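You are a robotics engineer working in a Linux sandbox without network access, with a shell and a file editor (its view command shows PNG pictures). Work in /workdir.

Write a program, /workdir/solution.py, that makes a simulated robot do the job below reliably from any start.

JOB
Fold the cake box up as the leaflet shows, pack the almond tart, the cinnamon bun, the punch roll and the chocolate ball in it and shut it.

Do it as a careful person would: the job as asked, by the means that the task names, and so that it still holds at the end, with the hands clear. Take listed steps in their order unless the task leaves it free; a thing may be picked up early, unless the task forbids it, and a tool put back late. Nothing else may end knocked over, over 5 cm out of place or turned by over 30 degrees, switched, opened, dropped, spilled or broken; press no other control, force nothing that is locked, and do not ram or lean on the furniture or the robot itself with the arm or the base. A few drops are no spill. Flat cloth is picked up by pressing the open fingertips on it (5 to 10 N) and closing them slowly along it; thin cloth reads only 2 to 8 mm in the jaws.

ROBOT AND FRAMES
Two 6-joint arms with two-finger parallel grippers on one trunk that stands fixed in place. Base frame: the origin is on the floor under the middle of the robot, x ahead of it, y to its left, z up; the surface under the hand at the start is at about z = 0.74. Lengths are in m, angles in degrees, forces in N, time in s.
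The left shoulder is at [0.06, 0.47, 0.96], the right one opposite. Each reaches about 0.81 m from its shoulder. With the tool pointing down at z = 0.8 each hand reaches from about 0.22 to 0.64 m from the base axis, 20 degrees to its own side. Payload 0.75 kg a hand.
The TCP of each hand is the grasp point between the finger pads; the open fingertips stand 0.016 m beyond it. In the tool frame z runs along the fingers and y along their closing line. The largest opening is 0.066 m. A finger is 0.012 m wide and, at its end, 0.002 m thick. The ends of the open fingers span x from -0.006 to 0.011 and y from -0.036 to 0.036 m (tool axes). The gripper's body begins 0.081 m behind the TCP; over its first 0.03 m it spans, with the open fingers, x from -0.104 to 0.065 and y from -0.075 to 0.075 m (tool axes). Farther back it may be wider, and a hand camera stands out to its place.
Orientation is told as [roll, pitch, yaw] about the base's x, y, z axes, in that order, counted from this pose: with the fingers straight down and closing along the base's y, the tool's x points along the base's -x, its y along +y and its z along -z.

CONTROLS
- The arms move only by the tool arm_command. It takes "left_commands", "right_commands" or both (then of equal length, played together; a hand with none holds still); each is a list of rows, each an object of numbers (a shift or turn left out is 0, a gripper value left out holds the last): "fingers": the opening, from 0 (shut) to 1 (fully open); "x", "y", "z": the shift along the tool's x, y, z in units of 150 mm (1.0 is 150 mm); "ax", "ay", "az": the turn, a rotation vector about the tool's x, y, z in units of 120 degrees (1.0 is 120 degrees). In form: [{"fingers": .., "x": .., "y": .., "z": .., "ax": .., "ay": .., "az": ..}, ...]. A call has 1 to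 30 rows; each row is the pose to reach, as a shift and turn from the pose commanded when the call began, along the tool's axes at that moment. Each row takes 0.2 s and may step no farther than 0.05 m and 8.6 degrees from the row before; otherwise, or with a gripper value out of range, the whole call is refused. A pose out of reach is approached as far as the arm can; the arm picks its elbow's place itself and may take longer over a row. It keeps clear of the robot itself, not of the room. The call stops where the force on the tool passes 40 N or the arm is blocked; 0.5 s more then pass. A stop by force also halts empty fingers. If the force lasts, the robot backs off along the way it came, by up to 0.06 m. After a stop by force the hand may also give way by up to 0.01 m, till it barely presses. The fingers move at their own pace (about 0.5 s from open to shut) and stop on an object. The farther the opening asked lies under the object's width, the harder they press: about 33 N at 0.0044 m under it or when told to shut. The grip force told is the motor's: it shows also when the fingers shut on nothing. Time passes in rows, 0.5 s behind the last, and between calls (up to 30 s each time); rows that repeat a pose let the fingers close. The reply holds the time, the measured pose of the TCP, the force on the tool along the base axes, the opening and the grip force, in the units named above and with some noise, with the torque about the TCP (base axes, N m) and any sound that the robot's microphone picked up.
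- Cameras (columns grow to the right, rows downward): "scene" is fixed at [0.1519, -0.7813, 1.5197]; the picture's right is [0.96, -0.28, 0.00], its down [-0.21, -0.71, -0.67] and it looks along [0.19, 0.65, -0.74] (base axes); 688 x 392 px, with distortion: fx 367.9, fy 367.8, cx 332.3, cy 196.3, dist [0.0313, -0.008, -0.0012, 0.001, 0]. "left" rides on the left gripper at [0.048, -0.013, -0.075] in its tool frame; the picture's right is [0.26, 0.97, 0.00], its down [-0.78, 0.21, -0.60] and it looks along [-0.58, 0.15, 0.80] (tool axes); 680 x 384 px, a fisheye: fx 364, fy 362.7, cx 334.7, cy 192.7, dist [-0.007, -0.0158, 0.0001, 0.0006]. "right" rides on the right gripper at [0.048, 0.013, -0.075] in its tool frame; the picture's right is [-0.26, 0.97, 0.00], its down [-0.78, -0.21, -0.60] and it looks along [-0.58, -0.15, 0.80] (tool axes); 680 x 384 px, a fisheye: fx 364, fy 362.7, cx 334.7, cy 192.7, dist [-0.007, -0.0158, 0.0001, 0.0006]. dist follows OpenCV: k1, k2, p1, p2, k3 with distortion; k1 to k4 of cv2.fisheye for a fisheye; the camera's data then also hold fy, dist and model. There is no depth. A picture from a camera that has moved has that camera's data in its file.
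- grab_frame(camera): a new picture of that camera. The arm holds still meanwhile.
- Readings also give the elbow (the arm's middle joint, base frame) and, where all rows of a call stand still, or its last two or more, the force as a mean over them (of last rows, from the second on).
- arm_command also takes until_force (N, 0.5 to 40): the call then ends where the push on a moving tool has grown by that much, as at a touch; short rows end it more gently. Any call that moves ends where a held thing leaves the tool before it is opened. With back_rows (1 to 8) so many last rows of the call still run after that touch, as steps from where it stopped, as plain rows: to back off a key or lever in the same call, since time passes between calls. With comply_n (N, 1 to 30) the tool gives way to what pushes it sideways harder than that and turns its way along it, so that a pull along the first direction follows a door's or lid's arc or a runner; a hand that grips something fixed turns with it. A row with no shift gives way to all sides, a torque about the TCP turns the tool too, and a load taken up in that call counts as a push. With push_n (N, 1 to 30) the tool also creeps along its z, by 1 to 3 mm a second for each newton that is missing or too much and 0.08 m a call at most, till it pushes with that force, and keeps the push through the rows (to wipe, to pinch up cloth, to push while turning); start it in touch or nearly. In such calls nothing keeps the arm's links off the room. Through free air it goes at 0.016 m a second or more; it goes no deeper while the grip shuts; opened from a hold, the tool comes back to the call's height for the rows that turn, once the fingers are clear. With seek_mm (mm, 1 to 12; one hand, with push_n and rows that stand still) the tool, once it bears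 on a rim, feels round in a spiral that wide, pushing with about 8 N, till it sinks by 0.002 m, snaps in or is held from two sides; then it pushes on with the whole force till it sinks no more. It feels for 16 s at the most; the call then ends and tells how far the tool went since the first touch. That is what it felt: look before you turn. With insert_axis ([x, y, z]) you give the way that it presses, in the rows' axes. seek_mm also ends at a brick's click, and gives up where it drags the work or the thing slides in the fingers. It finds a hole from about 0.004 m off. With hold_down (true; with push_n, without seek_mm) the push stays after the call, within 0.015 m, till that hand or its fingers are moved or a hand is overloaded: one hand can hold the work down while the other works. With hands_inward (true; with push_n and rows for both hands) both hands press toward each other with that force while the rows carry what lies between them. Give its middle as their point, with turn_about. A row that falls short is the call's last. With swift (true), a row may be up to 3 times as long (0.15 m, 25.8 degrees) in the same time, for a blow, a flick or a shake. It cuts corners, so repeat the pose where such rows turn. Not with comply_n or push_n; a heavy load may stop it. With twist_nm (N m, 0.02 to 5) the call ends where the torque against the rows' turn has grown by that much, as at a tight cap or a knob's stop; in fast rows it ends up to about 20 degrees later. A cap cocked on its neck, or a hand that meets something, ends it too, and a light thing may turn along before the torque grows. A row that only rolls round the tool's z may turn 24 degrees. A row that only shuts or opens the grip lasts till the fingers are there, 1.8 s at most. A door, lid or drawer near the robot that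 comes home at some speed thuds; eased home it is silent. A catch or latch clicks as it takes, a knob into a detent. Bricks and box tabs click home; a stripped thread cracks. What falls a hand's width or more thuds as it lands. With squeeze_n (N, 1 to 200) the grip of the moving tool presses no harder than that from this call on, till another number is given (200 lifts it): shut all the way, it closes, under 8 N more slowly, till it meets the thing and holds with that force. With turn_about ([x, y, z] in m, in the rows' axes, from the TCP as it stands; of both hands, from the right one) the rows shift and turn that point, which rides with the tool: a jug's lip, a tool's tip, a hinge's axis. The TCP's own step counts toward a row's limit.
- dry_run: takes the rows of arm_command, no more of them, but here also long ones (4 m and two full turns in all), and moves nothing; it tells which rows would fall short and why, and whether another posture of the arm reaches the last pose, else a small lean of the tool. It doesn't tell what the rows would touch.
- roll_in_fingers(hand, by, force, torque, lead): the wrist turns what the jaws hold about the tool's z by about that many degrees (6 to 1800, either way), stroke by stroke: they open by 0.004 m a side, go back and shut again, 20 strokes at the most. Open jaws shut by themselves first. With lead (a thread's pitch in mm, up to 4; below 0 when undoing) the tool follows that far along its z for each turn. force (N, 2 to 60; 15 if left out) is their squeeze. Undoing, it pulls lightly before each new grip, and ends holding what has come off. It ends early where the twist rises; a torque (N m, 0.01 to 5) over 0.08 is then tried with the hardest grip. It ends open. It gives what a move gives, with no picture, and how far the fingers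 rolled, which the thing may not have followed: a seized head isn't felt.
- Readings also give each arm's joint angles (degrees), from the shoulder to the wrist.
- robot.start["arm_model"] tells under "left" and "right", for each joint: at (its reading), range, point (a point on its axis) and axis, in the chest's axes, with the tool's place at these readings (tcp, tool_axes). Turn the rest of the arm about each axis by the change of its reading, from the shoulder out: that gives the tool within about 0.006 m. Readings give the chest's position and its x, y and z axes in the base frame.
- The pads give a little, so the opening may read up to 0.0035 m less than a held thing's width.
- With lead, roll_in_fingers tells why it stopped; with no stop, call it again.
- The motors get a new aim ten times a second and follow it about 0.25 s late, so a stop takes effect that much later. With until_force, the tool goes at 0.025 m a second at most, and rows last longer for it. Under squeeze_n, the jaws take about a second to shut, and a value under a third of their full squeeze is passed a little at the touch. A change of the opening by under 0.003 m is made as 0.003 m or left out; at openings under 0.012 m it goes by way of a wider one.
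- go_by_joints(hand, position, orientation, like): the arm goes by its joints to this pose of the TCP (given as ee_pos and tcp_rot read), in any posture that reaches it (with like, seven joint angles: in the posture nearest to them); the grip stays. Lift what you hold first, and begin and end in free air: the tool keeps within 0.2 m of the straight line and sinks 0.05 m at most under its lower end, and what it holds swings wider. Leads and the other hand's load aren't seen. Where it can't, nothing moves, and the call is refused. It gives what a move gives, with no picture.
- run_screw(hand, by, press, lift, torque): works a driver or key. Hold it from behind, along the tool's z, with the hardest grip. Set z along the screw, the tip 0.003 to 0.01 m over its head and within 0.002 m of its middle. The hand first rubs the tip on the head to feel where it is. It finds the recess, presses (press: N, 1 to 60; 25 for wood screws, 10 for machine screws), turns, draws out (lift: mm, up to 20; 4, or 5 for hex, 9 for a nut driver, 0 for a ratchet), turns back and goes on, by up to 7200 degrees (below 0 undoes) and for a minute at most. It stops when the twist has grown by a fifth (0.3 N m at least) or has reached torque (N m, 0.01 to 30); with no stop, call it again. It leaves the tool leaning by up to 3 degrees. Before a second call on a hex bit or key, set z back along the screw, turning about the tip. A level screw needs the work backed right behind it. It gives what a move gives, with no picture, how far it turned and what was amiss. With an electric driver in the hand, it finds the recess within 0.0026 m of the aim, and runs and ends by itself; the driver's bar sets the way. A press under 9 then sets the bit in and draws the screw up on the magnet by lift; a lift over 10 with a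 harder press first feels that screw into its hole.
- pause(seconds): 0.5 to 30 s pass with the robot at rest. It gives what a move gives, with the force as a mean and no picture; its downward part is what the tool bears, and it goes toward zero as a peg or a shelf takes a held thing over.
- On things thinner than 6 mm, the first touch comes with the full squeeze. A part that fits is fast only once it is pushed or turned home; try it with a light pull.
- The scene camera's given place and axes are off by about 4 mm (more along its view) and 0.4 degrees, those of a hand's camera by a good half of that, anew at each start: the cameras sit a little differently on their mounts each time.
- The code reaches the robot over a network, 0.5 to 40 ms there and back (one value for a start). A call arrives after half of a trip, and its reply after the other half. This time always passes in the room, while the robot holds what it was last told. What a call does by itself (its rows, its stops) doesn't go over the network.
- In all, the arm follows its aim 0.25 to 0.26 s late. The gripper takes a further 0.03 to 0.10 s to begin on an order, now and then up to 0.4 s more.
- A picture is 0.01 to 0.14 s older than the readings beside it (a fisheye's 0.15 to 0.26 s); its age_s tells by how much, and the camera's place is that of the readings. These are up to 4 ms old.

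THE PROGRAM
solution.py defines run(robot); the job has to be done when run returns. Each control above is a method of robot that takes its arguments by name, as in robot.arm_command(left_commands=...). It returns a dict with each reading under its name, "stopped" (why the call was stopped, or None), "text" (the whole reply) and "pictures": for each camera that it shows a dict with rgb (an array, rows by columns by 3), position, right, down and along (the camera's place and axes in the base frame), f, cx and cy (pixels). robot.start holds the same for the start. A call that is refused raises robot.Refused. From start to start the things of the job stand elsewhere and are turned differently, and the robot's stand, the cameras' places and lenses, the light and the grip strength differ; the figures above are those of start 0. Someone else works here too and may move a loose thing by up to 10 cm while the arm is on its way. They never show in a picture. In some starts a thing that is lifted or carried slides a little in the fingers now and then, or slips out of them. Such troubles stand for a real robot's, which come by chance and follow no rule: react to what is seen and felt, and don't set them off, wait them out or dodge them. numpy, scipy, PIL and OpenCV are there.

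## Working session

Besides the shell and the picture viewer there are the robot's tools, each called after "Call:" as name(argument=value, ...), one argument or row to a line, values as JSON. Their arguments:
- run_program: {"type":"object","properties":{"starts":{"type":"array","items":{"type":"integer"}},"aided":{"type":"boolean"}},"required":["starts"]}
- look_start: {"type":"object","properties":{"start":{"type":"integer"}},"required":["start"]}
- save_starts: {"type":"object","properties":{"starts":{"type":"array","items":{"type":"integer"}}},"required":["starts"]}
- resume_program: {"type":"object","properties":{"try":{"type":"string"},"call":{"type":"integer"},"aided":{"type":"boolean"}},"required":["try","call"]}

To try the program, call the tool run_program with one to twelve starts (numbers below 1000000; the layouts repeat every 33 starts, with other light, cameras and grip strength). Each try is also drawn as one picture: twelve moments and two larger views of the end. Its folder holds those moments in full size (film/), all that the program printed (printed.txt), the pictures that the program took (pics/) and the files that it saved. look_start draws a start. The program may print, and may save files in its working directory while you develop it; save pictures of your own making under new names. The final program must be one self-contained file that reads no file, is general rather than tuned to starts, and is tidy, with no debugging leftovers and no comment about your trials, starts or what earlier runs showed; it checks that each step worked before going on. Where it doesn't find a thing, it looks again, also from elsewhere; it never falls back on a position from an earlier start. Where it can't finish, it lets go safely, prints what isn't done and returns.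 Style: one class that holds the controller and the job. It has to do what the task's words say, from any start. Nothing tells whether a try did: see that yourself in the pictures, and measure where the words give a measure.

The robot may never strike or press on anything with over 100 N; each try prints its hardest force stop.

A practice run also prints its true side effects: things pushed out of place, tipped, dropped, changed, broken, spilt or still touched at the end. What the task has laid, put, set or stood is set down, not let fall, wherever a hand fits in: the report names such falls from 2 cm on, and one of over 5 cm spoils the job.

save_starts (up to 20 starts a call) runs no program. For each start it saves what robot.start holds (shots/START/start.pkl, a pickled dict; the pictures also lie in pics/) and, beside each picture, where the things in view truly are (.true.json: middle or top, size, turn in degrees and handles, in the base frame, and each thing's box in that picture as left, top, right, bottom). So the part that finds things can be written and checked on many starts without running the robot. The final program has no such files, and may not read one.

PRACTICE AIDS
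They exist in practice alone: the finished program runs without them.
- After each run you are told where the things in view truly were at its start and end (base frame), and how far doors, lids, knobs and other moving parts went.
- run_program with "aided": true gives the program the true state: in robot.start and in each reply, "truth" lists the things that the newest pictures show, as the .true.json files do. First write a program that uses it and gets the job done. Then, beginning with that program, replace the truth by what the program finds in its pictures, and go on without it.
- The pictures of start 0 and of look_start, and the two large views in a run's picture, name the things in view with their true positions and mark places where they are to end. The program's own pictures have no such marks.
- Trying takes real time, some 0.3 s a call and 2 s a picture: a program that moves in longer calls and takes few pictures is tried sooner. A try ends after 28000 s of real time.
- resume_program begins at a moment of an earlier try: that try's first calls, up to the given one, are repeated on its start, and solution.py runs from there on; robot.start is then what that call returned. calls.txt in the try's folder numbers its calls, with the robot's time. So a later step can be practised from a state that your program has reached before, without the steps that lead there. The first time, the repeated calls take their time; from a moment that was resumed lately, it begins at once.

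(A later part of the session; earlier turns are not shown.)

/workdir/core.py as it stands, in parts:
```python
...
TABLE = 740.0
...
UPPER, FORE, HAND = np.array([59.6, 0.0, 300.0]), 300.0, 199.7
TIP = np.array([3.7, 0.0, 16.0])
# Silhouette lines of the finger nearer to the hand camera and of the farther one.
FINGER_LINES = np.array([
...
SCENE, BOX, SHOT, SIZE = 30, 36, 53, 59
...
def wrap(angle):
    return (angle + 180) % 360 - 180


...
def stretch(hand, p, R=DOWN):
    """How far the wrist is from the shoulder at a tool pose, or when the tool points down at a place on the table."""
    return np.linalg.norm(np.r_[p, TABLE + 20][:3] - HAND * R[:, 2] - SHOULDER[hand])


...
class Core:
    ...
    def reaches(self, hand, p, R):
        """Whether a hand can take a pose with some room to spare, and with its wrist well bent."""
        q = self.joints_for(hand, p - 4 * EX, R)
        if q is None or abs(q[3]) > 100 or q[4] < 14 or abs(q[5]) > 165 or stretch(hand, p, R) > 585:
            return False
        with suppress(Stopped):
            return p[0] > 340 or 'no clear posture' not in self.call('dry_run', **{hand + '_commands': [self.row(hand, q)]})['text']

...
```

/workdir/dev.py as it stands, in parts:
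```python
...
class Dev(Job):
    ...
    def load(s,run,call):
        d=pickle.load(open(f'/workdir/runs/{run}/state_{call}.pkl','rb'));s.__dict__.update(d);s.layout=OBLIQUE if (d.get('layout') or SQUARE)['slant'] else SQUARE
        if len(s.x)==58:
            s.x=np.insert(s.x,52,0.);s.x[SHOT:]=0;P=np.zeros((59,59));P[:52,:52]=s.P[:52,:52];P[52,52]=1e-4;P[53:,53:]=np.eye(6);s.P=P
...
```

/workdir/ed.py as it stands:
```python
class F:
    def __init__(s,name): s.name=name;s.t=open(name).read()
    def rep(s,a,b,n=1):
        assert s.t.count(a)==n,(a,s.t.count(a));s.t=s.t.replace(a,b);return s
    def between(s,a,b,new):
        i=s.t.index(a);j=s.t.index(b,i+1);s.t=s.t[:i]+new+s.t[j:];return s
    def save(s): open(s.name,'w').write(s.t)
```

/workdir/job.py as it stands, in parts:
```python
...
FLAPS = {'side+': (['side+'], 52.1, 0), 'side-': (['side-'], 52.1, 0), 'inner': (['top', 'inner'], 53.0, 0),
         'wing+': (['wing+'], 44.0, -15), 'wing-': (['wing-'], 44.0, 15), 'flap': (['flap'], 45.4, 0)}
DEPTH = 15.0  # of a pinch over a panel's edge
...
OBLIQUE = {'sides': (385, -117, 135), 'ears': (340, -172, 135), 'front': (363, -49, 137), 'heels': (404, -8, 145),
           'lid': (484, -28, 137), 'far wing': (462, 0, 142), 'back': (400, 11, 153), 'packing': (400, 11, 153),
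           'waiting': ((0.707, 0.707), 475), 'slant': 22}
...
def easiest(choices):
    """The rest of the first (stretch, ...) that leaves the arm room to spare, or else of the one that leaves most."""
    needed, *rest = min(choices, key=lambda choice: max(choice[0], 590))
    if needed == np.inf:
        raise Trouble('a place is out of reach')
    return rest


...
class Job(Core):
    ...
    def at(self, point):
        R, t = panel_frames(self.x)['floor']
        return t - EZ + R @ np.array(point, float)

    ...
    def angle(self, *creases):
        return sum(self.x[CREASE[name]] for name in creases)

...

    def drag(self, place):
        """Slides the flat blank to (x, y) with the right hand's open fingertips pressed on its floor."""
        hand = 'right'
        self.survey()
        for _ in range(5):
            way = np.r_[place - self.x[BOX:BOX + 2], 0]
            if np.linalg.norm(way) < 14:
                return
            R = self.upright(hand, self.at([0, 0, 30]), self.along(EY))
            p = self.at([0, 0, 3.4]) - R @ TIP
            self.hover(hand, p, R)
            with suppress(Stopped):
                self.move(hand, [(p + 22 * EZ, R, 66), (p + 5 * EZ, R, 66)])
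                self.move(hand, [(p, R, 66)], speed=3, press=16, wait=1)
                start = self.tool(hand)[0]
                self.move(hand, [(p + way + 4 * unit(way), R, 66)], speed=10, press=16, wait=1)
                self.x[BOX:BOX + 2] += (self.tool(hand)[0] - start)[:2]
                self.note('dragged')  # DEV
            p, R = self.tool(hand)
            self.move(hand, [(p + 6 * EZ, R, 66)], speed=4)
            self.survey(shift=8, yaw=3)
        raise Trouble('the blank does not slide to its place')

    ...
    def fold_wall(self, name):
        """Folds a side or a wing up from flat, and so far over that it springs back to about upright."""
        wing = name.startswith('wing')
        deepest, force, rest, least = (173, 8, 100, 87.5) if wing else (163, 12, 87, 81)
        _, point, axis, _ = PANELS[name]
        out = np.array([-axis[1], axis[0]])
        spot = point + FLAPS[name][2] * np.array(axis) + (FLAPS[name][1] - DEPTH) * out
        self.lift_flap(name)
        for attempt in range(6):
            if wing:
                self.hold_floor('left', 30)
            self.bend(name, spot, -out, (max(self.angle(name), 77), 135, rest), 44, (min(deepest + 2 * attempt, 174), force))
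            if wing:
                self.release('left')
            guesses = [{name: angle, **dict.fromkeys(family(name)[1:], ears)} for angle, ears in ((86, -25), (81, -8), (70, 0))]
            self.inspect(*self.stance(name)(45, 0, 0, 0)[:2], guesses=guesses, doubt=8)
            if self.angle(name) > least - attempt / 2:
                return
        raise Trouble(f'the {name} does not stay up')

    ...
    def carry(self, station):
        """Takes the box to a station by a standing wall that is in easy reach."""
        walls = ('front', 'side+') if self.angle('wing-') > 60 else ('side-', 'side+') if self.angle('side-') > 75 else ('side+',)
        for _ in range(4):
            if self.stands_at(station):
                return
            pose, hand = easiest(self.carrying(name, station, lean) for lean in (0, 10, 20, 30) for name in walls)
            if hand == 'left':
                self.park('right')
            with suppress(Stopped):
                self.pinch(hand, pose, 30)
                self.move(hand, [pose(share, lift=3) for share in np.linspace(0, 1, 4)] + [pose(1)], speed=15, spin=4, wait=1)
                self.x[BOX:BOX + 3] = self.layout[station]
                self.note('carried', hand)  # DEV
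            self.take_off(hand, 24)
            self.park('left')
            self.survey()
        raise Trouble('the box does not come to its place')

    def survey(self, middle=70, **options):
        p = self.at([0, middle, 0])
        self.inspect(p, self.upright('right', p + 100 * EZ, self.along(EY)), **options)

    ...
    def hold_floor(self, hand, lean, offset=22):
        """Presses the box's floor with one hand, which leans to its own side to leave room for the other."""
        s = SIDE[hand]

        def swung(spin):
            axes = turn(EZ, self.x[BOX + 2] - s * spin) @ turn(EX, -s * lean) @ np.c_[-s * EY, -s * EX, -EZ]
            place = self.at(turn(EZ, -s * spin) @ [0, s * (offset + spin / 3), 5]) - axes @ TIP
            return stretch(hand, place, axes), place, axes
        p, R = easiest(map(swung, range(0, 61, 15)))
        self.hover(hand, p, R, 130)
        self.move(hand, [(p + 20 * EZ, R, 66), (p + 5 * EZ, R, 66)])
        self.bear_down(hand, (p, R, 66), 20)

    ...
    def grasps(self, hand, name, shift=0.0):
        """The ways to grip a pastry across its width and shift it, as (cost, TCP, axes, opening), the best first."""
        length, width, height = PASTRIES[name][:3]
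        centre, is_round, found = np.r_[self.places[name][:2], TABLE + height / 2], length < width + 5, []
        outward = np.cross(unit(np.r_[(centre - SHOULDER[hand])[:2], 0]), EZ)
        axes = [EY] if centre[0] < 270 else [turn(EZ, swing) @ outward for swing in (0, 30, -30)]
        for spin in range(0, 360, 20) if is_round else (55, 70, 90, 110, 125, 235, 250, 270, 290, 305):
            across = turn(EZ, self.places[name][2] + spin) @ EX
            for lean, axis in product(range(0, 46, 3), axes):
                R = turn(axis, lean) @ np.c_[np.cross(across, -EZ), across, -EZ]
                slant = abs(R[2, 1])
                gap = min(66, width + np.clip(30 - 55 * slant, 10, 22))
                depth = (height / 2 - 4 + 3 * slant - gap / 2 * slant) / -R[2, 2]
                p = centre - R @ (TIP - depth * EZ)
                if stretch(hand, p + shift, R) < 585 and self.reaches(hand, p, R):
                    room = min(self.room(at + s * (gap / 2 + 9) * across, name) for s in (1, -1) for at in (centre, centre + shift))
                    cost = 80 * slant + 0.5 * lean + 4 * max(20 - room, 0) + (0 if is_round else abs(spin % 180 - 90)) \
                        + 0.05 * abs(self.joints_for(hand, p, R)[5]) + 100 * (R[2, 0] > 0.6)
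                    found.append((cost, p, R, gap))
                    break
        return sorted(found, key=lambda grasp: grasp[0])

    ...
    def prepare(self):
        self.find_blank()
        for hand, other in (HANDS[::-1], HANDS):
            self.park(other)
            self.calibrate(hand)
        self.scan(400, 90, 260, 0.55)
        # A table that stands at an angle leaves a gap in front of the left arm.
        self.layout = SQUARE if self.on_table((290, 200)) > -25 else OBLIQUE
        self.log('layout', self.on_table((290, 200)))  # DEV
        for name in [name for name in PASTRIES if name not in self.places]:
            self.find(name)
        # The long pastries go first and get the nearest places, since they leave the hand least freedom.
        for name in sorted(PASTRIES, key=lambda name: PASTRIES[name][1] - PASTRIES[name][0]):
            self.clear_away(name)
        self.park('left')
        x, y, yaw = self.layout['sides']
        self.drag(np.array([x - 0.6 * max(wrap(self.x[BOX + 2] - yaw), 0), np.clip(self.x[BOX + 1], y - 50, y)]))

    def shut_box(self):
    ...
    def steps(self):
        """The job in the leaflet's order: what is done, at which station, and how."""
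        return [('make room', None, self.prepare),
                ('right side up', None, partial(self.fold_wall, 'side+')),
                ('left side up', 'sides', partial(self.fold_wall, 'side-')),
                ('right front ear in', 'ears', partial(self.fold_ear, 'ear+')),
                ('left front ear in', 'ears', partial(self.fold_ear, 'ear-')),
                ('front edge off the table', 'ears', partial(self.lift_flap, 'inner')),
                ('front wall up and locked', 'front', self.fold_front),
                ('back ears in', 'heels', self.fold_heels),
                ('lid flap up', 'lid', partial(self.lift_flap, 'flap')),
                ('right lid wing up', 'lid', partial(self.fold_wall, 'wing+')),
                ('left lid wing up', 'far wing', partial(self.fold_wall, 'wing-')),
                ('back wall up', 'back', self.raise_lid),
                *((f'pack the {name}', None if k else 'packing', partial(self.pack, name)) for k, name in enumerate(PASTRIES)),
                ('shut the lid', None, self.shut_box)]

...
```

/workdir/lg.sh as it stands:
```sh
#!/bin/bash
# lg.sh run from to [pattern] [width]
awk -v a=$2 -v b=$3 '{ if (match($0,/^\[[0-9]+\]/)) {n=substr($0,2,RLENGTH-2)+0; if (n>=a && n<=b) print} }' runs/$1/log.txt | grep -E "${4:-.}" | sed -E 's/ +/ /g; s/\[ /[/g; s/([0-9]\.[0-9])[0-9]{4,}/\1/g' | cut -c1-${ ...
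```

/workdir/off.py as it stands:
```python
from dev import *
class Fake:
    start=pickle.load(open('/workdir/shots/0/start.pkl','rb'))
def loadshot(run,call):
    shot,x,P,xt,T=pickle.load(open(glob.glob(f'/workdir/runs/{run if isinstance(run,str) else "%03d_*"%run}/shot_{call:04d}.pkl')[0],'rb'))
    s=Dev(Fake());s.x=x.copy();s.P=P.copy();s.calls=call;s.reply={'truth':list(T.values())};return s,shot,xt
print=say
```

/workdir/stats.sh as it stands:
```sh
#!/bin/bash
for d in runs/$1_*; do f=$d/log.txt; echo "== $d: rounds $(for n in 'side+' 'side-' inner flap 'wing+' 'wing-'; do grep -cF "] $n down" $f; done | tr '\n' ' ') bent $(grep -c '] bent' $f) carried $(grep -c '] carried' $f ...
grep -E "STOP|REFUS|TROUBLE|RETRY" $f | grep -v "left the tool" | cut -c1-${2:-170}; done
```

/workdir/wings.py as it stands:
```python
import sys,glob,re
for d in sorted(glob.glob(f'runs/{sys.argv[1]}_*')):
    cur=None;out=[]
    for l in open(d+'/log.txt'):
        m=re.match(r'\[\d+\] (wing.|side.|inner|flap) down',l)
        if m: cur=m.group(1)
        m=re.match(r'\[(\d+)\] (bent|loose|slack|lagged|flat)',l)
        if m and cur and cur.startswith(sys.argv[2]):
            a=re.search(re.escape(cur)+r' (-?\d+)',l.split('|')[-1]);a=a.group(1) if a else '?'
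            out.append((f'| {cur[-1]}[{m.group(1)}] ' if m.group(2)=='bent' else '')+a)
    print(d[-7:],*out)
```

```bash
cd /workdir && ./stats.sh 102 120 | cut -c1-200; python3 wings.py 102 wing
```

```text
== runs/102_start133: rounds 3 3 3 3 3 4  bent 8 carried 9 rolls 1 ridge 3 swept 2 grips 18 aside 2 lid 1 lowsee [133]0.77 
== runs/102_start134: rounds 4 5 3 3 4 4  bent 12 carried 10 rolls 1 ridge 3 swept 2 grips 33 aside 7 lid 1 lowsee [453]0.75 [674]0.73 [960]0.74 [981]0.73 [1004]0.75 [1181]0.65 
[1177] RETRY the wing- does not stay up
== runs/102_start135: rounds 4 4 3 3 4 4  bent 6 carried 9 rolls 1 ridge 4 swept 2 grips 36 aside 9 lid 1 lowsee [581]0.68 [644]0.56 [1195]0.79 [1213]0.77 
== runs/102_start149: rounds 4 4 3 4 3 4  bent 6 carried 9 rolls 1 ridge 3 swept 2 grips 12 aside 0 lid 1 lowsee 
== runs/102_start152: rounds 4 5 3 4 3 5  bent 7 carried 9 rolls 1 ridge 3 swept 2 grips 24 aside 4 lid 1 lowsee [154]0.79 [1185]0.75 
== runs/102_start154: rounds 3 3 3 4 4 3  bent 6 carried 10 rolls 1 ridge 3 swept 2 grips 18 aside 2 lid 1 lowsee [17]0.70 [643]0.78 
== runs/102_start155: rounds 4 4 3 3 4 3  bent 8 carried 9 rolls 1 ridge 3 swept 2 grips 21 aside 4 lid 1 lowsee 
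[692] STOP out of reach, approached as far as the arm can: row 2 (row 2: the arm would meet the robot's body; short by 0
[707] STOP out of reach, approached as far as the arm can: row 1 (row 1: the arm would meet the robot's body; short by 0
== runs/102_start156: rounds 1 0 0 0 0 0  bent 0 carried 0 rolls 0 ridge 0 swept 0 grips 6 aside 2 lid 0 lowsee [135]0.11 [138]0.00 [138]0.01 [141]0.02 [141]0.06 [144]0.76 [156]0.79 [168]0.77 
[130] STOP stopped in row 3 (right hand): the force on the tool passed its limit at 40 N (the readings are from after th
[151] STOP out of reach, approached as far as the arm can: row 3 (row 3: the arm would meet the robot's body; short by 0
[163] STOP out of reach, approached as far as the arm can: row 3 (row 3: the arm would meet the robot's body; short by 0
[175] STOP out of reach, approached as far as the arm can: row 2 (row 2: the arm would meet the robot's body; short by 0
[187] STOP out of reach, approached as far as the arm can: row 2 (row 2: the arm would meet the robot's body; short by 0
[199] STOP out of reach, approached as far as the arm can: row 3 (row 3: the arm would meet the robot's body; short by 0
[211] STOP out of reach, approached as far as the arm can: row 3 (row 3: the arm would meet the robot's body; short by 0
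[223] STOP out of reach, approached as far as the arm can: row 3 (row 3: the arm would meet the robot's body; short by 0
[235] STOP out of reach, approached as far as the arm can: row 2 (row 2: the arm would meet the robot's body; short by 0
[247] STOP out of reach, approached as far as the arm can: row 2 (row 2: the arm would meet the robot's body; short by 0
[248] RETRY the side+ does not come up
[263] STOP out of reach, approached as far as the arm can: row 2 (row 2: the arm would meet the robot's body; short by 0
[275] STOP out of reach, approached as far as the arm can: row 2 (row 2: the arm would meet the robot's body; short by 0
[287] STOP out of reach, approached as far as the arm can: row 3 (row 3: the arm would meet the robot's body; short by 0
[299] STOP out of reach, approached as far as the arm can: row 4 (row 4: the arm would meet the robot's body; short by 0
[311] STOP out of reach, approached as far as the arm can: row 1 (row 1: the arm would meet the robot's body; short by 0
[323] STOP out of reach, approached as far as the arm can: row 4 (row 4: the arm would meet the robot's body; short by 0
[335] STOP out of reach, approached as far as the arm can: row 2 (row 2: the arm would meet the robot's body; short by 0
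[347] STOP out of reach, approached as far as the arm can: row 4 (row 4: the arm would meet the robot's body; short by 0
[359] STOP out of reach, approached as far as the arm can: row 1 (row 1: the arm would meet the robot's body; short by 0
[371] STOP out of reach, approached as far as the arm can: row 3 (row 3: the arm would meet the robot's body; short by 0
[372] RETRY the side+ does not come up
[387] STOP out of reach, approached as far as the arm can: row 3 (row 3: the arm would meet the robot's body; short by 0
[399] STOP out of reach, approached as far as the arm can: row 3 (row 3: the arm would meet the robot's body; short by 0
[411] STOP out of reach, approached as far as the arm can: row 3 (row 3: the arm would meet the robot's body; short by 0
[423] STOP out of reach, approached as far as the arm can: row 1 (row 1: the arm would meet the robot's body; short by 0
[435] STOP out of reach, approached as far as the arm can: row 1 (row 1: the arm would meet the robot's body; short by 0
[447] STOP out of reach, approached as far as the arm can: row 2 (row 2: the arm would meet the robot's body; short by 0
[459] STOP out of reach, approached as far as the arm can: row 2 (row 2: the arm would meet the robot's body; short by 0
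[471] STOP out of reach, approached as far as the arm can: row 2 (row 2: the arm would meet the robot's body; short by 0
[483] STOP out of reach, approached as far as the arm can: row 2 (row 2: the arm would meet the robot's body; short by 0
[495] STOP out of reach, approached as far as the arm can: row 3 (row 3: the arm would meet the robot's body; short by 0
[496] RETRY the side+ does not come up
TROUBLE the side+ does not come up
== runs/102_start161: rounds 4 4 3 3 3 4  bent 6 carried 9 rolls 1 ridge 3 swept 2 grips 18 aside 3 lid 1 lowsee [1096]0.79 
== runs/102_start162: rounds 0 0 0 0 0 0  bent 0 carried 0 rolls 0 ridge 0 swept 0 grips 1 aside 1 lid 0 lowsee 
[71] RETRY there is no room for the punch roll within reach
[120] RETRY there is no room for the punch roll within reach
[169] RETRY there is no room for the punch roll within reach
TROUBLE there is no room for the punch roll within reach
== runs/102_start163: rounds 3 4 3 3 3 4  bent 7 carried 9 rolls 1 ridge 3 swept 2 grips 18 aside 2 lid 1 lowsee 
== runs/102_start164: rounds 4 4 3 3 3 4  bent 6 carried 8 rolls 1 ridge 3 swept 2 grips 21 aside 3 lid 1 lowsee 
tart133 | +[767] 134 150 154 172 | -[894] 135 144 155 172
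tart134 | +[905] 134 145 156 172 | -[1035] 134 133 122 164 | -[1057] 135 135 102 91 | -[1084] 135 132 99 91 | -[1111] 135 131 97 91 | -[1139] 135 132 102 92 | -[1163] 135 131 97 92 | -[1211] 135 140 143 172
tart135 | +[875] 135 145 154 172 | -[998] 134 132 132 169
tart149 | +[777] 135 153 156 172 | -[902] 135 143 153 172
tart152 | +[846] 135 152 156 172 | -[1001] 135 148 152 172
tart154 | +[760] 135 152 151 172 | -[864] 135 141 153 172
tart155 | +[789] 135 142 152 172 | -[893] 134 132 100 90 | -[920] 134 132 106 109 | -[945] 135 139 141 172
tart156
tart161 | +[757] 135 150 154 172 | -[886] 135 145 154 172
tart162
tart163 | +[816] 135 153 156 172 | -[945] 135 148 155 172
tart164 | +[735] 135 154 156 172 | -[861] 135 144 152 172
```

```bash
cd /workdir && ./lg.sh 102_start134 1025 1065 . 230 | sed -E 's/flap 5[0-9] side.*heel- 9[0-9]//'; echo;  ./lg.sh 102_start155 885 900 . 230 | sed -E 's/flap 5[0-9] side.*heel- 9[0-9]//'; echo; ./lg.sh 102_start154 858 872 . 230 | sed -E 's/flap 5[0-9] side.*heel- 9[0-9]//'; echo; ./lg.sh 102_start156 124 134 . 420; grep -E "^ *13[0-4]" runs/102_start156/calls.txt | cut -c1-300
```

```text
[1025] see right 0.82 box [453.3 5.9 141.1] err [3.4 -3. -0.6] {'wing-': (65, 65)} [16.7, 12.7, 12.7, 14.7, 108.8, 112.8, 112.8]
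[1034] pinched: tips [-86.6 238.1 29.6] [-87.4 238.1 29.4] op 0.9 g 29.8 F [1. 3. 1.] | box [451.6 9.7 141.8] 3 front 89 top 88 inner 91 side+ 89 side- 91 ear+ 90 ear- 90 heel+ 92 wing- 77
[1035] bent: tips [-64.4 237.2 21.5] [-65.1 237.2 22.1] op 0.9 g 29.7 F [-2. 2. 3.] | box [451.3 11.2 141.2] 2 front 89 top 88 inner 91 lid -3 flap 56 side+ 89 side- 91 ear+ 90 ear- 90 wing- 134
[1036] loose: tips [-65. 236.4 17.8] [-65.7 236.4 18.4] op 0.9 g 29.7 F [-3. -7. 5.] | box [451. 11.2 141. ] 1 front 89 top 88 inner 91 lid 2 flap 56 side+ 89 side- 91 ear+ 90 ear- 90 wing- 133
[1037] lagged: tips [-44.2 244.3 10.4] [-75. 243.5 13.7] op 31.0 g 1.8 F [-1. 5. 0.] | box [451.3 15.5 139.5] 0 front 90 top 90 inner 91 flap 56 side+ 89 side- 91 ear+ 90 ear- 90 wing- 122
[1038] flat 12: tips [-36.7 242.9 5.3] [-71.1 242. 5.4] op 34.4 g 1.4 F [-2. 4. 8.] | box [451.3 15.5 139.5] 0 front 90 top 90 inner 91 flap 56 side+ 89 side- 91 ear+ 90 ear- 90 wing- 164
[1040] again: tips [-73.1 242.7 19.1] [-74.5 242.7 20.4] op 1.9 g 6.8 F [2. -7. -5.] | box [451.6 16.1 139.7] 0 front 90 top 90 inner 91 flap 56 side+ 89 side- 91 ear+ 90 ear- 90 wing- 129
[1049] see right 0.93 box [455.4 14.6 140.7] err [2.5 -1.9 -0.2] {'wing-': (85, 84)} [253.2, 253.2, 253.2]
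[1056] pinched: tips [-83. 239.9 27.8] [-83.9 239.9 27.7] op 0.9 g 29.2 F [-0. 0. 1.] | box [454.2 17. 141.1] 4 front 89 top 88 inner 91 lid -2 flap 56 side+ 89 side- 91 ear+ 90 ear- 90 wing- 84
[1057] bent: tips [-68.2 238.8 20.4] [-68.8 238.8 21. ] op 0.9 g 30.1 F [-4. 4. 2.] | box [453.7 18.7 140.3] 3 front 89 top 88 inner 91 lid -4 flap 56 side+ 89 side- 91 ear+ 90 ear- 90 wing- 135
[1058] loose: tips [-68. 237.9 13. ] [-69.7 237.8 14.4] op 2.2 g 7.4 F [-3. -2. 3.] | box [453.1 20.4 139.1] 1 front 89 top 88 inner 91 lid 2 flap 56 side+ 89 side- 91 ear+ 90 ear- 90 wing- 135
[1059] lagged: tips [-51.6 243.4 8. ] [-81.5 241.7 11.3] op 30.1 g 1.4 F [-1. 0. -2.] | box [452.7 24.3 137.4] 0 front 90 top 89 inner 91 flap 56 side+ 89 side- 91 ear+ 90 ear- 90 wing- 102
[1063] flat 1: tips [-48.7 242.2 3.4] [-83. 240. 3.3] op 34.4 g 1.1 F [-1. 6. 2.] | box [452.9 25.6 136.7] 0 front 90 top 89 inner 91 flap 56 side+ 89 side- 91 ear+ 90 ear- 90 wing- 91
[1065] again: tips [-75.5 239.2 20.4] [-76.7 239.2 21.4] op 1.5 g 11.0 F [3. -9. -7.] | box [453.7 25. 138.1] 0 front 90 top 89 inner 91 lid -3 flap 56 side+ 89 side- 91 ear+ 90 ear- 90 wing- 130

[892] pinched: tips [-86.1 232.1 30.1] [-86.9 232.1 29.9] op 0.8 g 32.7 F [-1. -3. -0.] | box [452.1 0.7 141.2] 3 front 89 top 87 inner 92 lid -2 side+ 89 side- 90 ear+ 90 ear- 90 heel+ 93 wing- 76
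[893] bent: tips [-65.1 231.3 20.6] [-65.8 231.3 21.2] op 0.9 g 32.9 F [-2. 2. 3.] | box [451.4 2.3 140.2] 2 front 89 top 87 inner 92 lid -2 flap 55 side+ 89 side- 90 ear+ 90 ear- 90 wing- 134
[894] loose: tips [-65.8 230.6 17.9] [-66.5 230.6 18.5] op 0.9 g 33.3 F [-4. -7. 6.] | box [451.2 2.4 140. ] 1 front 89 top 87 inner 92 lid 2 flap 55 side+ 89 side- 90 ear+ 90 ear- 90 wing- 132
[895] lagged: tips [-49.6 238.9 8.1] [-80.1 237.3 11.3] op 30.8 g 1.0 F [-2. 0. -1.] | box [450.7 8. 137.7] 0 front 90 top 88 inner 92 flap 55 side+ 89 side- 90 ear+ 90 ear- 90 wing- 100
[899] flat -2: tips [-48.7 237.5 3.9] [-83. 235.4 4. ] op 34.3 g 1.0 F [-3. 7. 1.] | box [450.1 9.1 136.9] 0 front 90 top 88 inner 92 flap 55 side+ 89 side- 90 ear+ 90 ear- 90 wing- 90

[863] pinched: tips [-82.8 240.2 28.1] [-83.5 240.2 27.9] op 0.7 g 33.3 F [6. 7. 3.] | box [392.1 -49.8 157.4] 0 front 90 top 87 inner 92 flap 56 side+ 90 side- 89 ear+ 90 ear- 90 wing- 76
[864] bent: tips [-55.4 238.5 21.1] [-55.9 238.5 21.5] op 0.7 g 33.3 F [1. -2. 2.] | box [392.1 -49.8 157.4] 0 front 90 top 87 inner 92 flap 56 side+ 90 side- 89 ear+ 90 ear- 90 wing- 135
[865] loose: tips [-51.4 238.3 16.7] [-53.9 238.3 18.8] op 3.2 g 8.7 F [0. 6. 9.] | box [392.1 -49.8 157.4] 0 front 90 top 87 inner 92 flap 56 side+ 90 side- 89 ear+ 90 ear- 90 wing- 141
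[866] lagged: tips [-24.6 240.3 10.3] [-54.5 240.2 13.6] op 30.1 g 2.1 F [1. 4. 4.] | box [392.1 -50. 157.3] 0 front 90 top 87 inner 92 flap 56 side+ 90 side- 89 ear+ 90 ear- 90 wing- 153
[867] flat 12: tips [-17.5 240.4 5.4] [-51.8 240.3 5.4] op 34.3 g 0.9 F [3. 6. 12.] | box [392.1 -50. 157.3] 0 front 90 top 87 inner 92 flap 56 side+ 90 side- 89 ear+ 90 ear- 90 wing- 172
[869] again: tips [-57. 241.3 21. ] [-57.5 241.2 21.4] op 0.7 g 32.9 F [2. -2. -3.] | box [392.1 -50. 157.3] 0 front 90 top 87 inner 92 flap 56 side+ 90 side- 89 ear+ 90 ear- 90 wing- 132

[124] side+ down: in (-7.2, 2.8) out (58.0, 1.3) op 65.2 g 0.0 F 1,28 | 0.0
[125] side+ squeeze: in (-7.1, 2.9) out (50.9, 1.2) op 58.0 g 5.2 F 3,22 | 0.2
[126] side+ squeeze: in (-7.1, 2.8) out (50.5, 1.4) op 57.6 g 15.4 F 3,23 | 0.4
[127] side+ rolled: in (-7.1, 3.2) out (48.5, 16.8) op 57.2 g 6.2 F 8,31 | 17.7
[128] side+ rolled: in (-7.4, 3.3) out (43.1, 28.0) op 56.2 g 5.3 F 11,26 | 31.5
[129] side+ rolled: in (-7.3, 3.6) out (37.2, 36.2) op 55.1 g 5.4 F 11,24 | 42.9
[130] STOP stopped in row 3 (right hand): the force on the tool passed its limit at 40 N (the readings are from after the stop); the commanded pose is now the me: tips [102.2 -2.1 32.5] [76.7 -2.1 7.1] op 36.0 g 0.5 F [-6. -4. -2.] | box [387.3 -202. 178.6] 1 side+ 21
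130 145.0 s arm_command
131 147.5 s arm_command
132 148.5 s arm_command
133 149.5 s go_by_joints
134 150.6 s pause
```

```bash
cd /workdir && python3 - <<'E'
import cv2,numpy as np,pickle
ims=[pickle.load(open(f'runs/102_start156/shot_{c:04d}.pkl','rb'))[0]['rgb'][...,::-1] for c in (135,138,141,144)]
cv2.imwrite('v.jpg',np.vstack([np.hstack(ims[:2]),np.hstack(ims[2:4])]))
E
for s in 134 135 155; do grep -E "pinched.*wing\+ [0-9]+$" runs/102_start$s/log.txt | head -1 | cut -c1-150; done; ./lg.sh 102_start155 685 712 . 260 | grep -E "STOP|see"
```

```text
[904] pinched: tips [ 85.8 233.4  30.7] [ 85.  233.4  31. ] op 0.9 g 29.8 F [-0. -1. -1.] | box [490.  -32.4 137.6] 0 front 89 top 88 inner 91 side+ 9
[874] pinched: tips [ 85.9 238.5  29.4] [ 85.  238.5  29.7] op 0.9 g 33.1 F [ 2. -7.  0.] | box [489.4 -32.  138.1] 0 front 89 top 88 inner 92 side+ 9
[788] pinched: tips [ 85.2 234.5  28.1] [ 84.4 234.5  28.3] op 0.8 g 32.6 F [ 0. -4.  1.] | box [486.9 -39.7 138.2] 0 front 89 top 87 inner 92 side+ 9
[685] see right 0.96 box [483.8 -26.4 136.6] err [2.5 3.7 0.2] {} 
[692] STOP out of reach, approached as far as the arm can: row 2 (row 2: the arm would meet the robot's body; short by 0.004 m and 1.0 degrees): tips [126.3 236.4 1.5] [71. 236. 2.8] op 55.3 g 0.1 F [-0. 4. 20.] | box [481.3 -30.1 136.4] 0 flap 56 side+ 91 sid
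[697] see right 0.97 box [484.4 -28.7 137.3] err [2.3 4. 0.4] {'wing+': (4, 2)} [317.6, 315.6, 311.6, 257.6, 249.6, 223.6, 219.6]
[700] see right 0.93 box [484.7 -29.1 137. ] err [2.6 3.5 0.2] {} 
[707] STOP out of reach, approached as far as the arm can: row 1 (row 1: the arm would meet the robot's body; short by 0.003 m and 0.0 degrees): tips [127.7 236.5 1.9] [72.3 236.5 2.9] op 55.4 g 0.8 F [-1. 1. 18.] | box [482.1 -32.6 136.9] 0 flap 56 side+ 91 s
[712] see right 0.97 box [484.2 -32.3 137.7] err [1.9 3.8 0.5] {'wing+': (4, 2)} [291.2, 291.2, 283.2, 233.2, 214.3, 196.3, 188.3]
```

View /workdir/v.jpg

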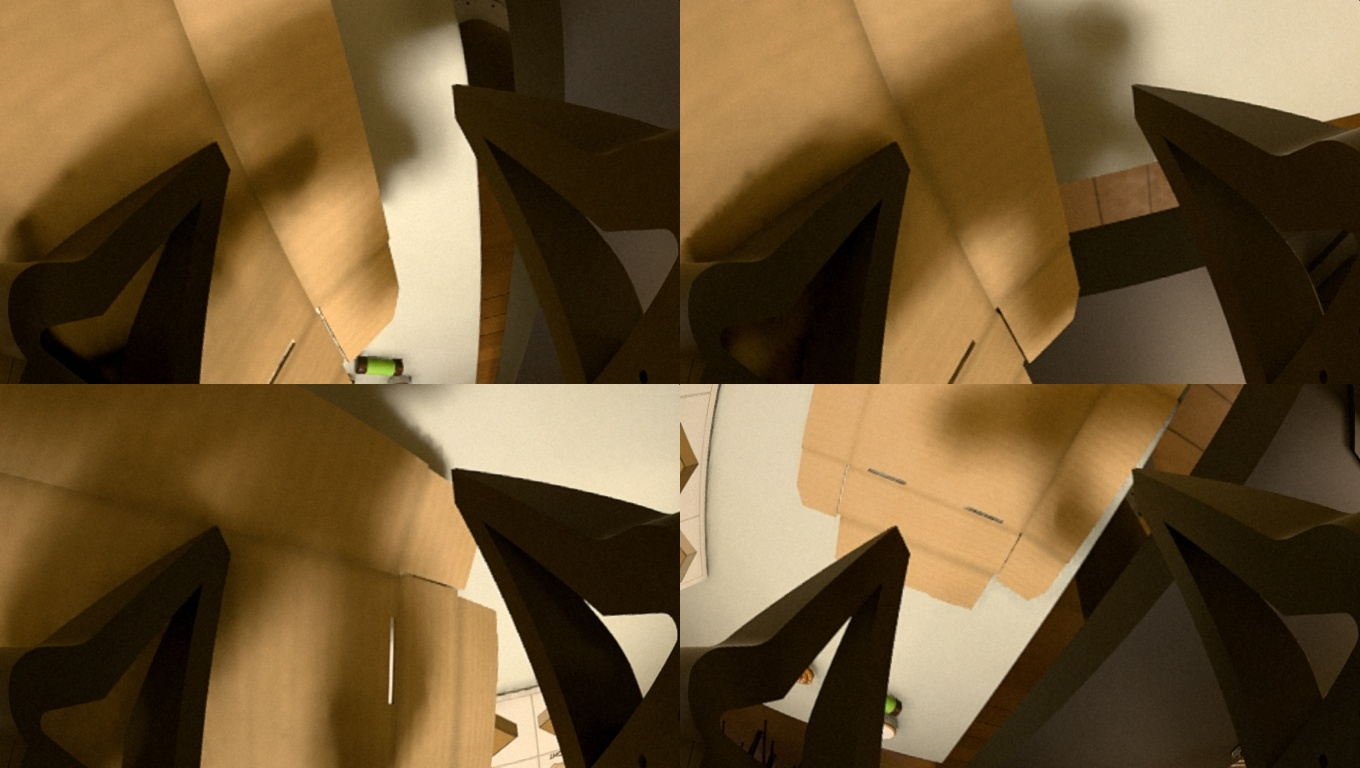

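```bash
cd /workdir && python3 - <<'E'
from ed import F
f=F('job.py')
f.rep("[0, s * (offset + spin / 3), 5]","[0, s * offset, 5]")
f.rep("easiest(map(swung, range(0, 61, 15)))","easiest(map(swung, (0, 18, 70)))")
f.rep("self.hold_floor('left', 30)","self.hold_floor('left', 26, 15)")
f.rep("'wing+': (['wing+'], 44.0, -15)","'wing+': (['wing+'], 44.0, 0)")
f.rep('''    def drag(self, place):
        """Slides the flat blank to (x, y) with the right hand's open fingertips pressed on its floor."""
        hand = 'right'
        self.survey()
''','''    def drag(self, x, y, yaw):
        """Slides the flat blank until its right side is in reach, with the right hand's open fingertips on its floor."""
        self.survey()
        hand, place = 'right', np.array([x - 0.6 * max(wrap(self.x[BOX + 2] - yaw), 0), np.clip(self.x[BOX + 1], y - 50, y)])
''')
f.rep('''        x, y, yaw = self.layout['sides']
        self.drag(np.array([x - 0.6 * max(wrap(self.x[BOX + 2] - yaw), 0), np.clip(self.x[BOX + 1], y - 50, y)]))
''','')
f.rep('''        """Takes the box to a station by a standing wall that is in easy reach."""
''','''        """Takes the box to a station by a standing wall that is in easy reach."""
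        if self.angle('side+') < 70:
            return self.drag(*self.layout[station])
''')
f.rep("('right side up', None,","('right side up', 'sides',")
f.rep("product(range(0, 46, 3), axes)","product(range(0, 52, 3), axes)")
f.rep('''                    room = min(self.room(at + s * (gap / 2 + 9) * across, name) for s in (1, -1) for at in (centre, centre + shift))
''','''                    low = [centre + s * (gap / 2 + 9) * across for s in (1, -1)] + [at for at in p + BODY @ R.T if at[2] < TABLE + 38]
                    room = min(self.room(at + way, name) for at in low for way in (0, shift))
''')
f.save()
F('core.py').rep('''TIP = np.array([3.7, 0.0, 16.0])
''','''# In the tool frame: the end of the shut fingers, and the corners of the gripper's body.
TIP = np.array([3.7, 0.0, 16.0])
BODY = np.array([(x, y, z) for x, z in ((65, -70), (-104, -81)) for y in (-28, 28)])
''').save()
E
cat > t4.py <<'E'
from off import *
j=Dev(Fake());j.x[BOX:BOX+3]=333,-130,138;j.layout=OBLIQUE
j.places={'almond tart':np.array([470.4,-27.6,-88.3]),'cinnamon bun':np.array([576.7,-13.2,0]),'chocolate ball':np.array([547.7,98.3,0])}
for pl in ([670,130,-63],[681,125,-63],[692,121,-62],[702,121,-62]):
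    j.places['punch roll']=np.array(pl,float)
    print(pl)
    for c,p,R,g in j.grasps('left','punch roll',np.array([-160,85,1.]))[:3]: print('  ',round(c),p,np.round(R[2],2).tolist(),g,(p+BODY@R.T)[:,2]-TABLE,stretch('left',p,R))
E
python3 t4.py
```

```text
[670, 130, -63]
   46 [665.1 130.4 763.8] [-0.49, 0.33, -0.81] 36.9851737431418 [ 39.6  57.9 130.9 149.3] 577.5860952097373
   48 [663.2 136.2 760.6] [0.45, -0.3, -0.84] 38.30754718626979 [117.2 100.3  50.   33. ] 581.5136873573061
   50 [667.5 130.4 761.9] [-0.57, 0.14, -0.81] 47.0 [ 37.5  45.4 142.9 150.8] 579.7043213862648
[681, 125, -63]
   49 [675.6 125.6 763.6] [-0.52, 0.35, -0.78] 35.672223570485926 [ 34.2  53.9 131.  150.7] 581.1683306298579
   52 [673.8 131.4 760.2] [0.49, -0.33, -0.81] 36.94785659825415 [117.7  99.4  44.2  25.8] 584.869409616313
   52 [678.  125.6 761.8] [-0.61, 0.15, -0.78] 46.65845951500853 [ 32.2  40.7 144.  152.5] 583.4206056138524
[692, 121, -62]
   52 [686.2 121.9 763.3] [-0.56, 0.37, -0.74] 35.0 [ 28.6  49.1 131.5 152. ] 584.8191071411201
   56 [688.5 122.  761.1] [-0.69, 0.16, -0.71] 46.19071877995273 [ 21.3  30.3 145.5 154.5] 580.143968799044
   58 [684.1 127.7 759.1] [0.56, -0.37, -0.74] 35.0 [117.8  97.3  31.2  10.8] 580.5880250198121
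[702, 121, -62]
   58 [694.9 122.5 762.9] [-0.62, 0.41, -0.67] 35.0 [ 18.   41.  130.1 153.1] 578.8277036909442
   59 [698.2 122.1 760.8] [-0.72, 0.17, -0.67] 45.478588780584 [ 15.8  25.5 145.3 155. ] 582.19115177623
   61 [693.6 127.9 758.8] [0.59, -0.39, -0.71] 35.0 [117.5  95.7  25.6   3.8] 581.9743153562268
```

```bash
cd /workdir && python3 - <<'E'
from ed import F
f=F('job.py')
f.rep('''                if stretch(hand, p + shift, R) < 585 and self.reaches(hand, p, R):
                    low = [centre + s * (gap / 2 + 9) * across for s in (1, -1)] + [at for at in p + BODY @ R.T if at[2] < TABLE + 38]
''','''                body = p + BODY @ R.T
                if stretch(hand, p + shift, R) < 585 and body[:, 2].min() > TABLE + 10 and self.reaches(hand, p, R):
                    low = [centre + s * (gap / 2 + 9) * across for s in (1, -1)] + list(body[body[:, 2] < TABLE + 38])
''')
f.rep("cost = 80 * slant","cost = 120 * slant").rep(" + 100 * (R[2, 0] > 0.6)","")
f.save()
E
python3 t4.py | head -8; cp job.py job_v18.py; cp core.py core_v18.py; rm -f runs/09*/shot_*.pkl
```

```text
[670, 130, -63]
   54 [669.7 130.3 759.4] [-0.59, -0.01, -0.81] 47.0 [ 38.1  37.5 146.3 145.7] 581.8789867804626
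   56 [667.5 130.4 761.9] [-0.57, 0.14, -0.81] 47.0 [ 37.5  45.4 142.9 150.8] 579.7043213862648
   59 [665.1 130.4 763.8] [-0.49, 0.33, -0.81] 36.9851737431418 [ 39.6  57.9 130.9 149.3] 577.5860952097373
[681, 125, -63]
   58 [680.6 125.3 758.6] [-0.67, -0.01, -0.74] 47.0 [ 27.5  26.8 148.7 148. ] 578.6722893874248
   58 [678.  125.6 761.8] [-0.61, 0.15, -0.78] 46.65845951500853 [ 32.2  40.7 144.  152.5] 583.4206056138524
   63 [675.6 125.6 763.6] [-0.52, 0.35, -0.78] 35.672223570485926 [ 34.2  53.9 131.  150.7] 581.1683306298579
```

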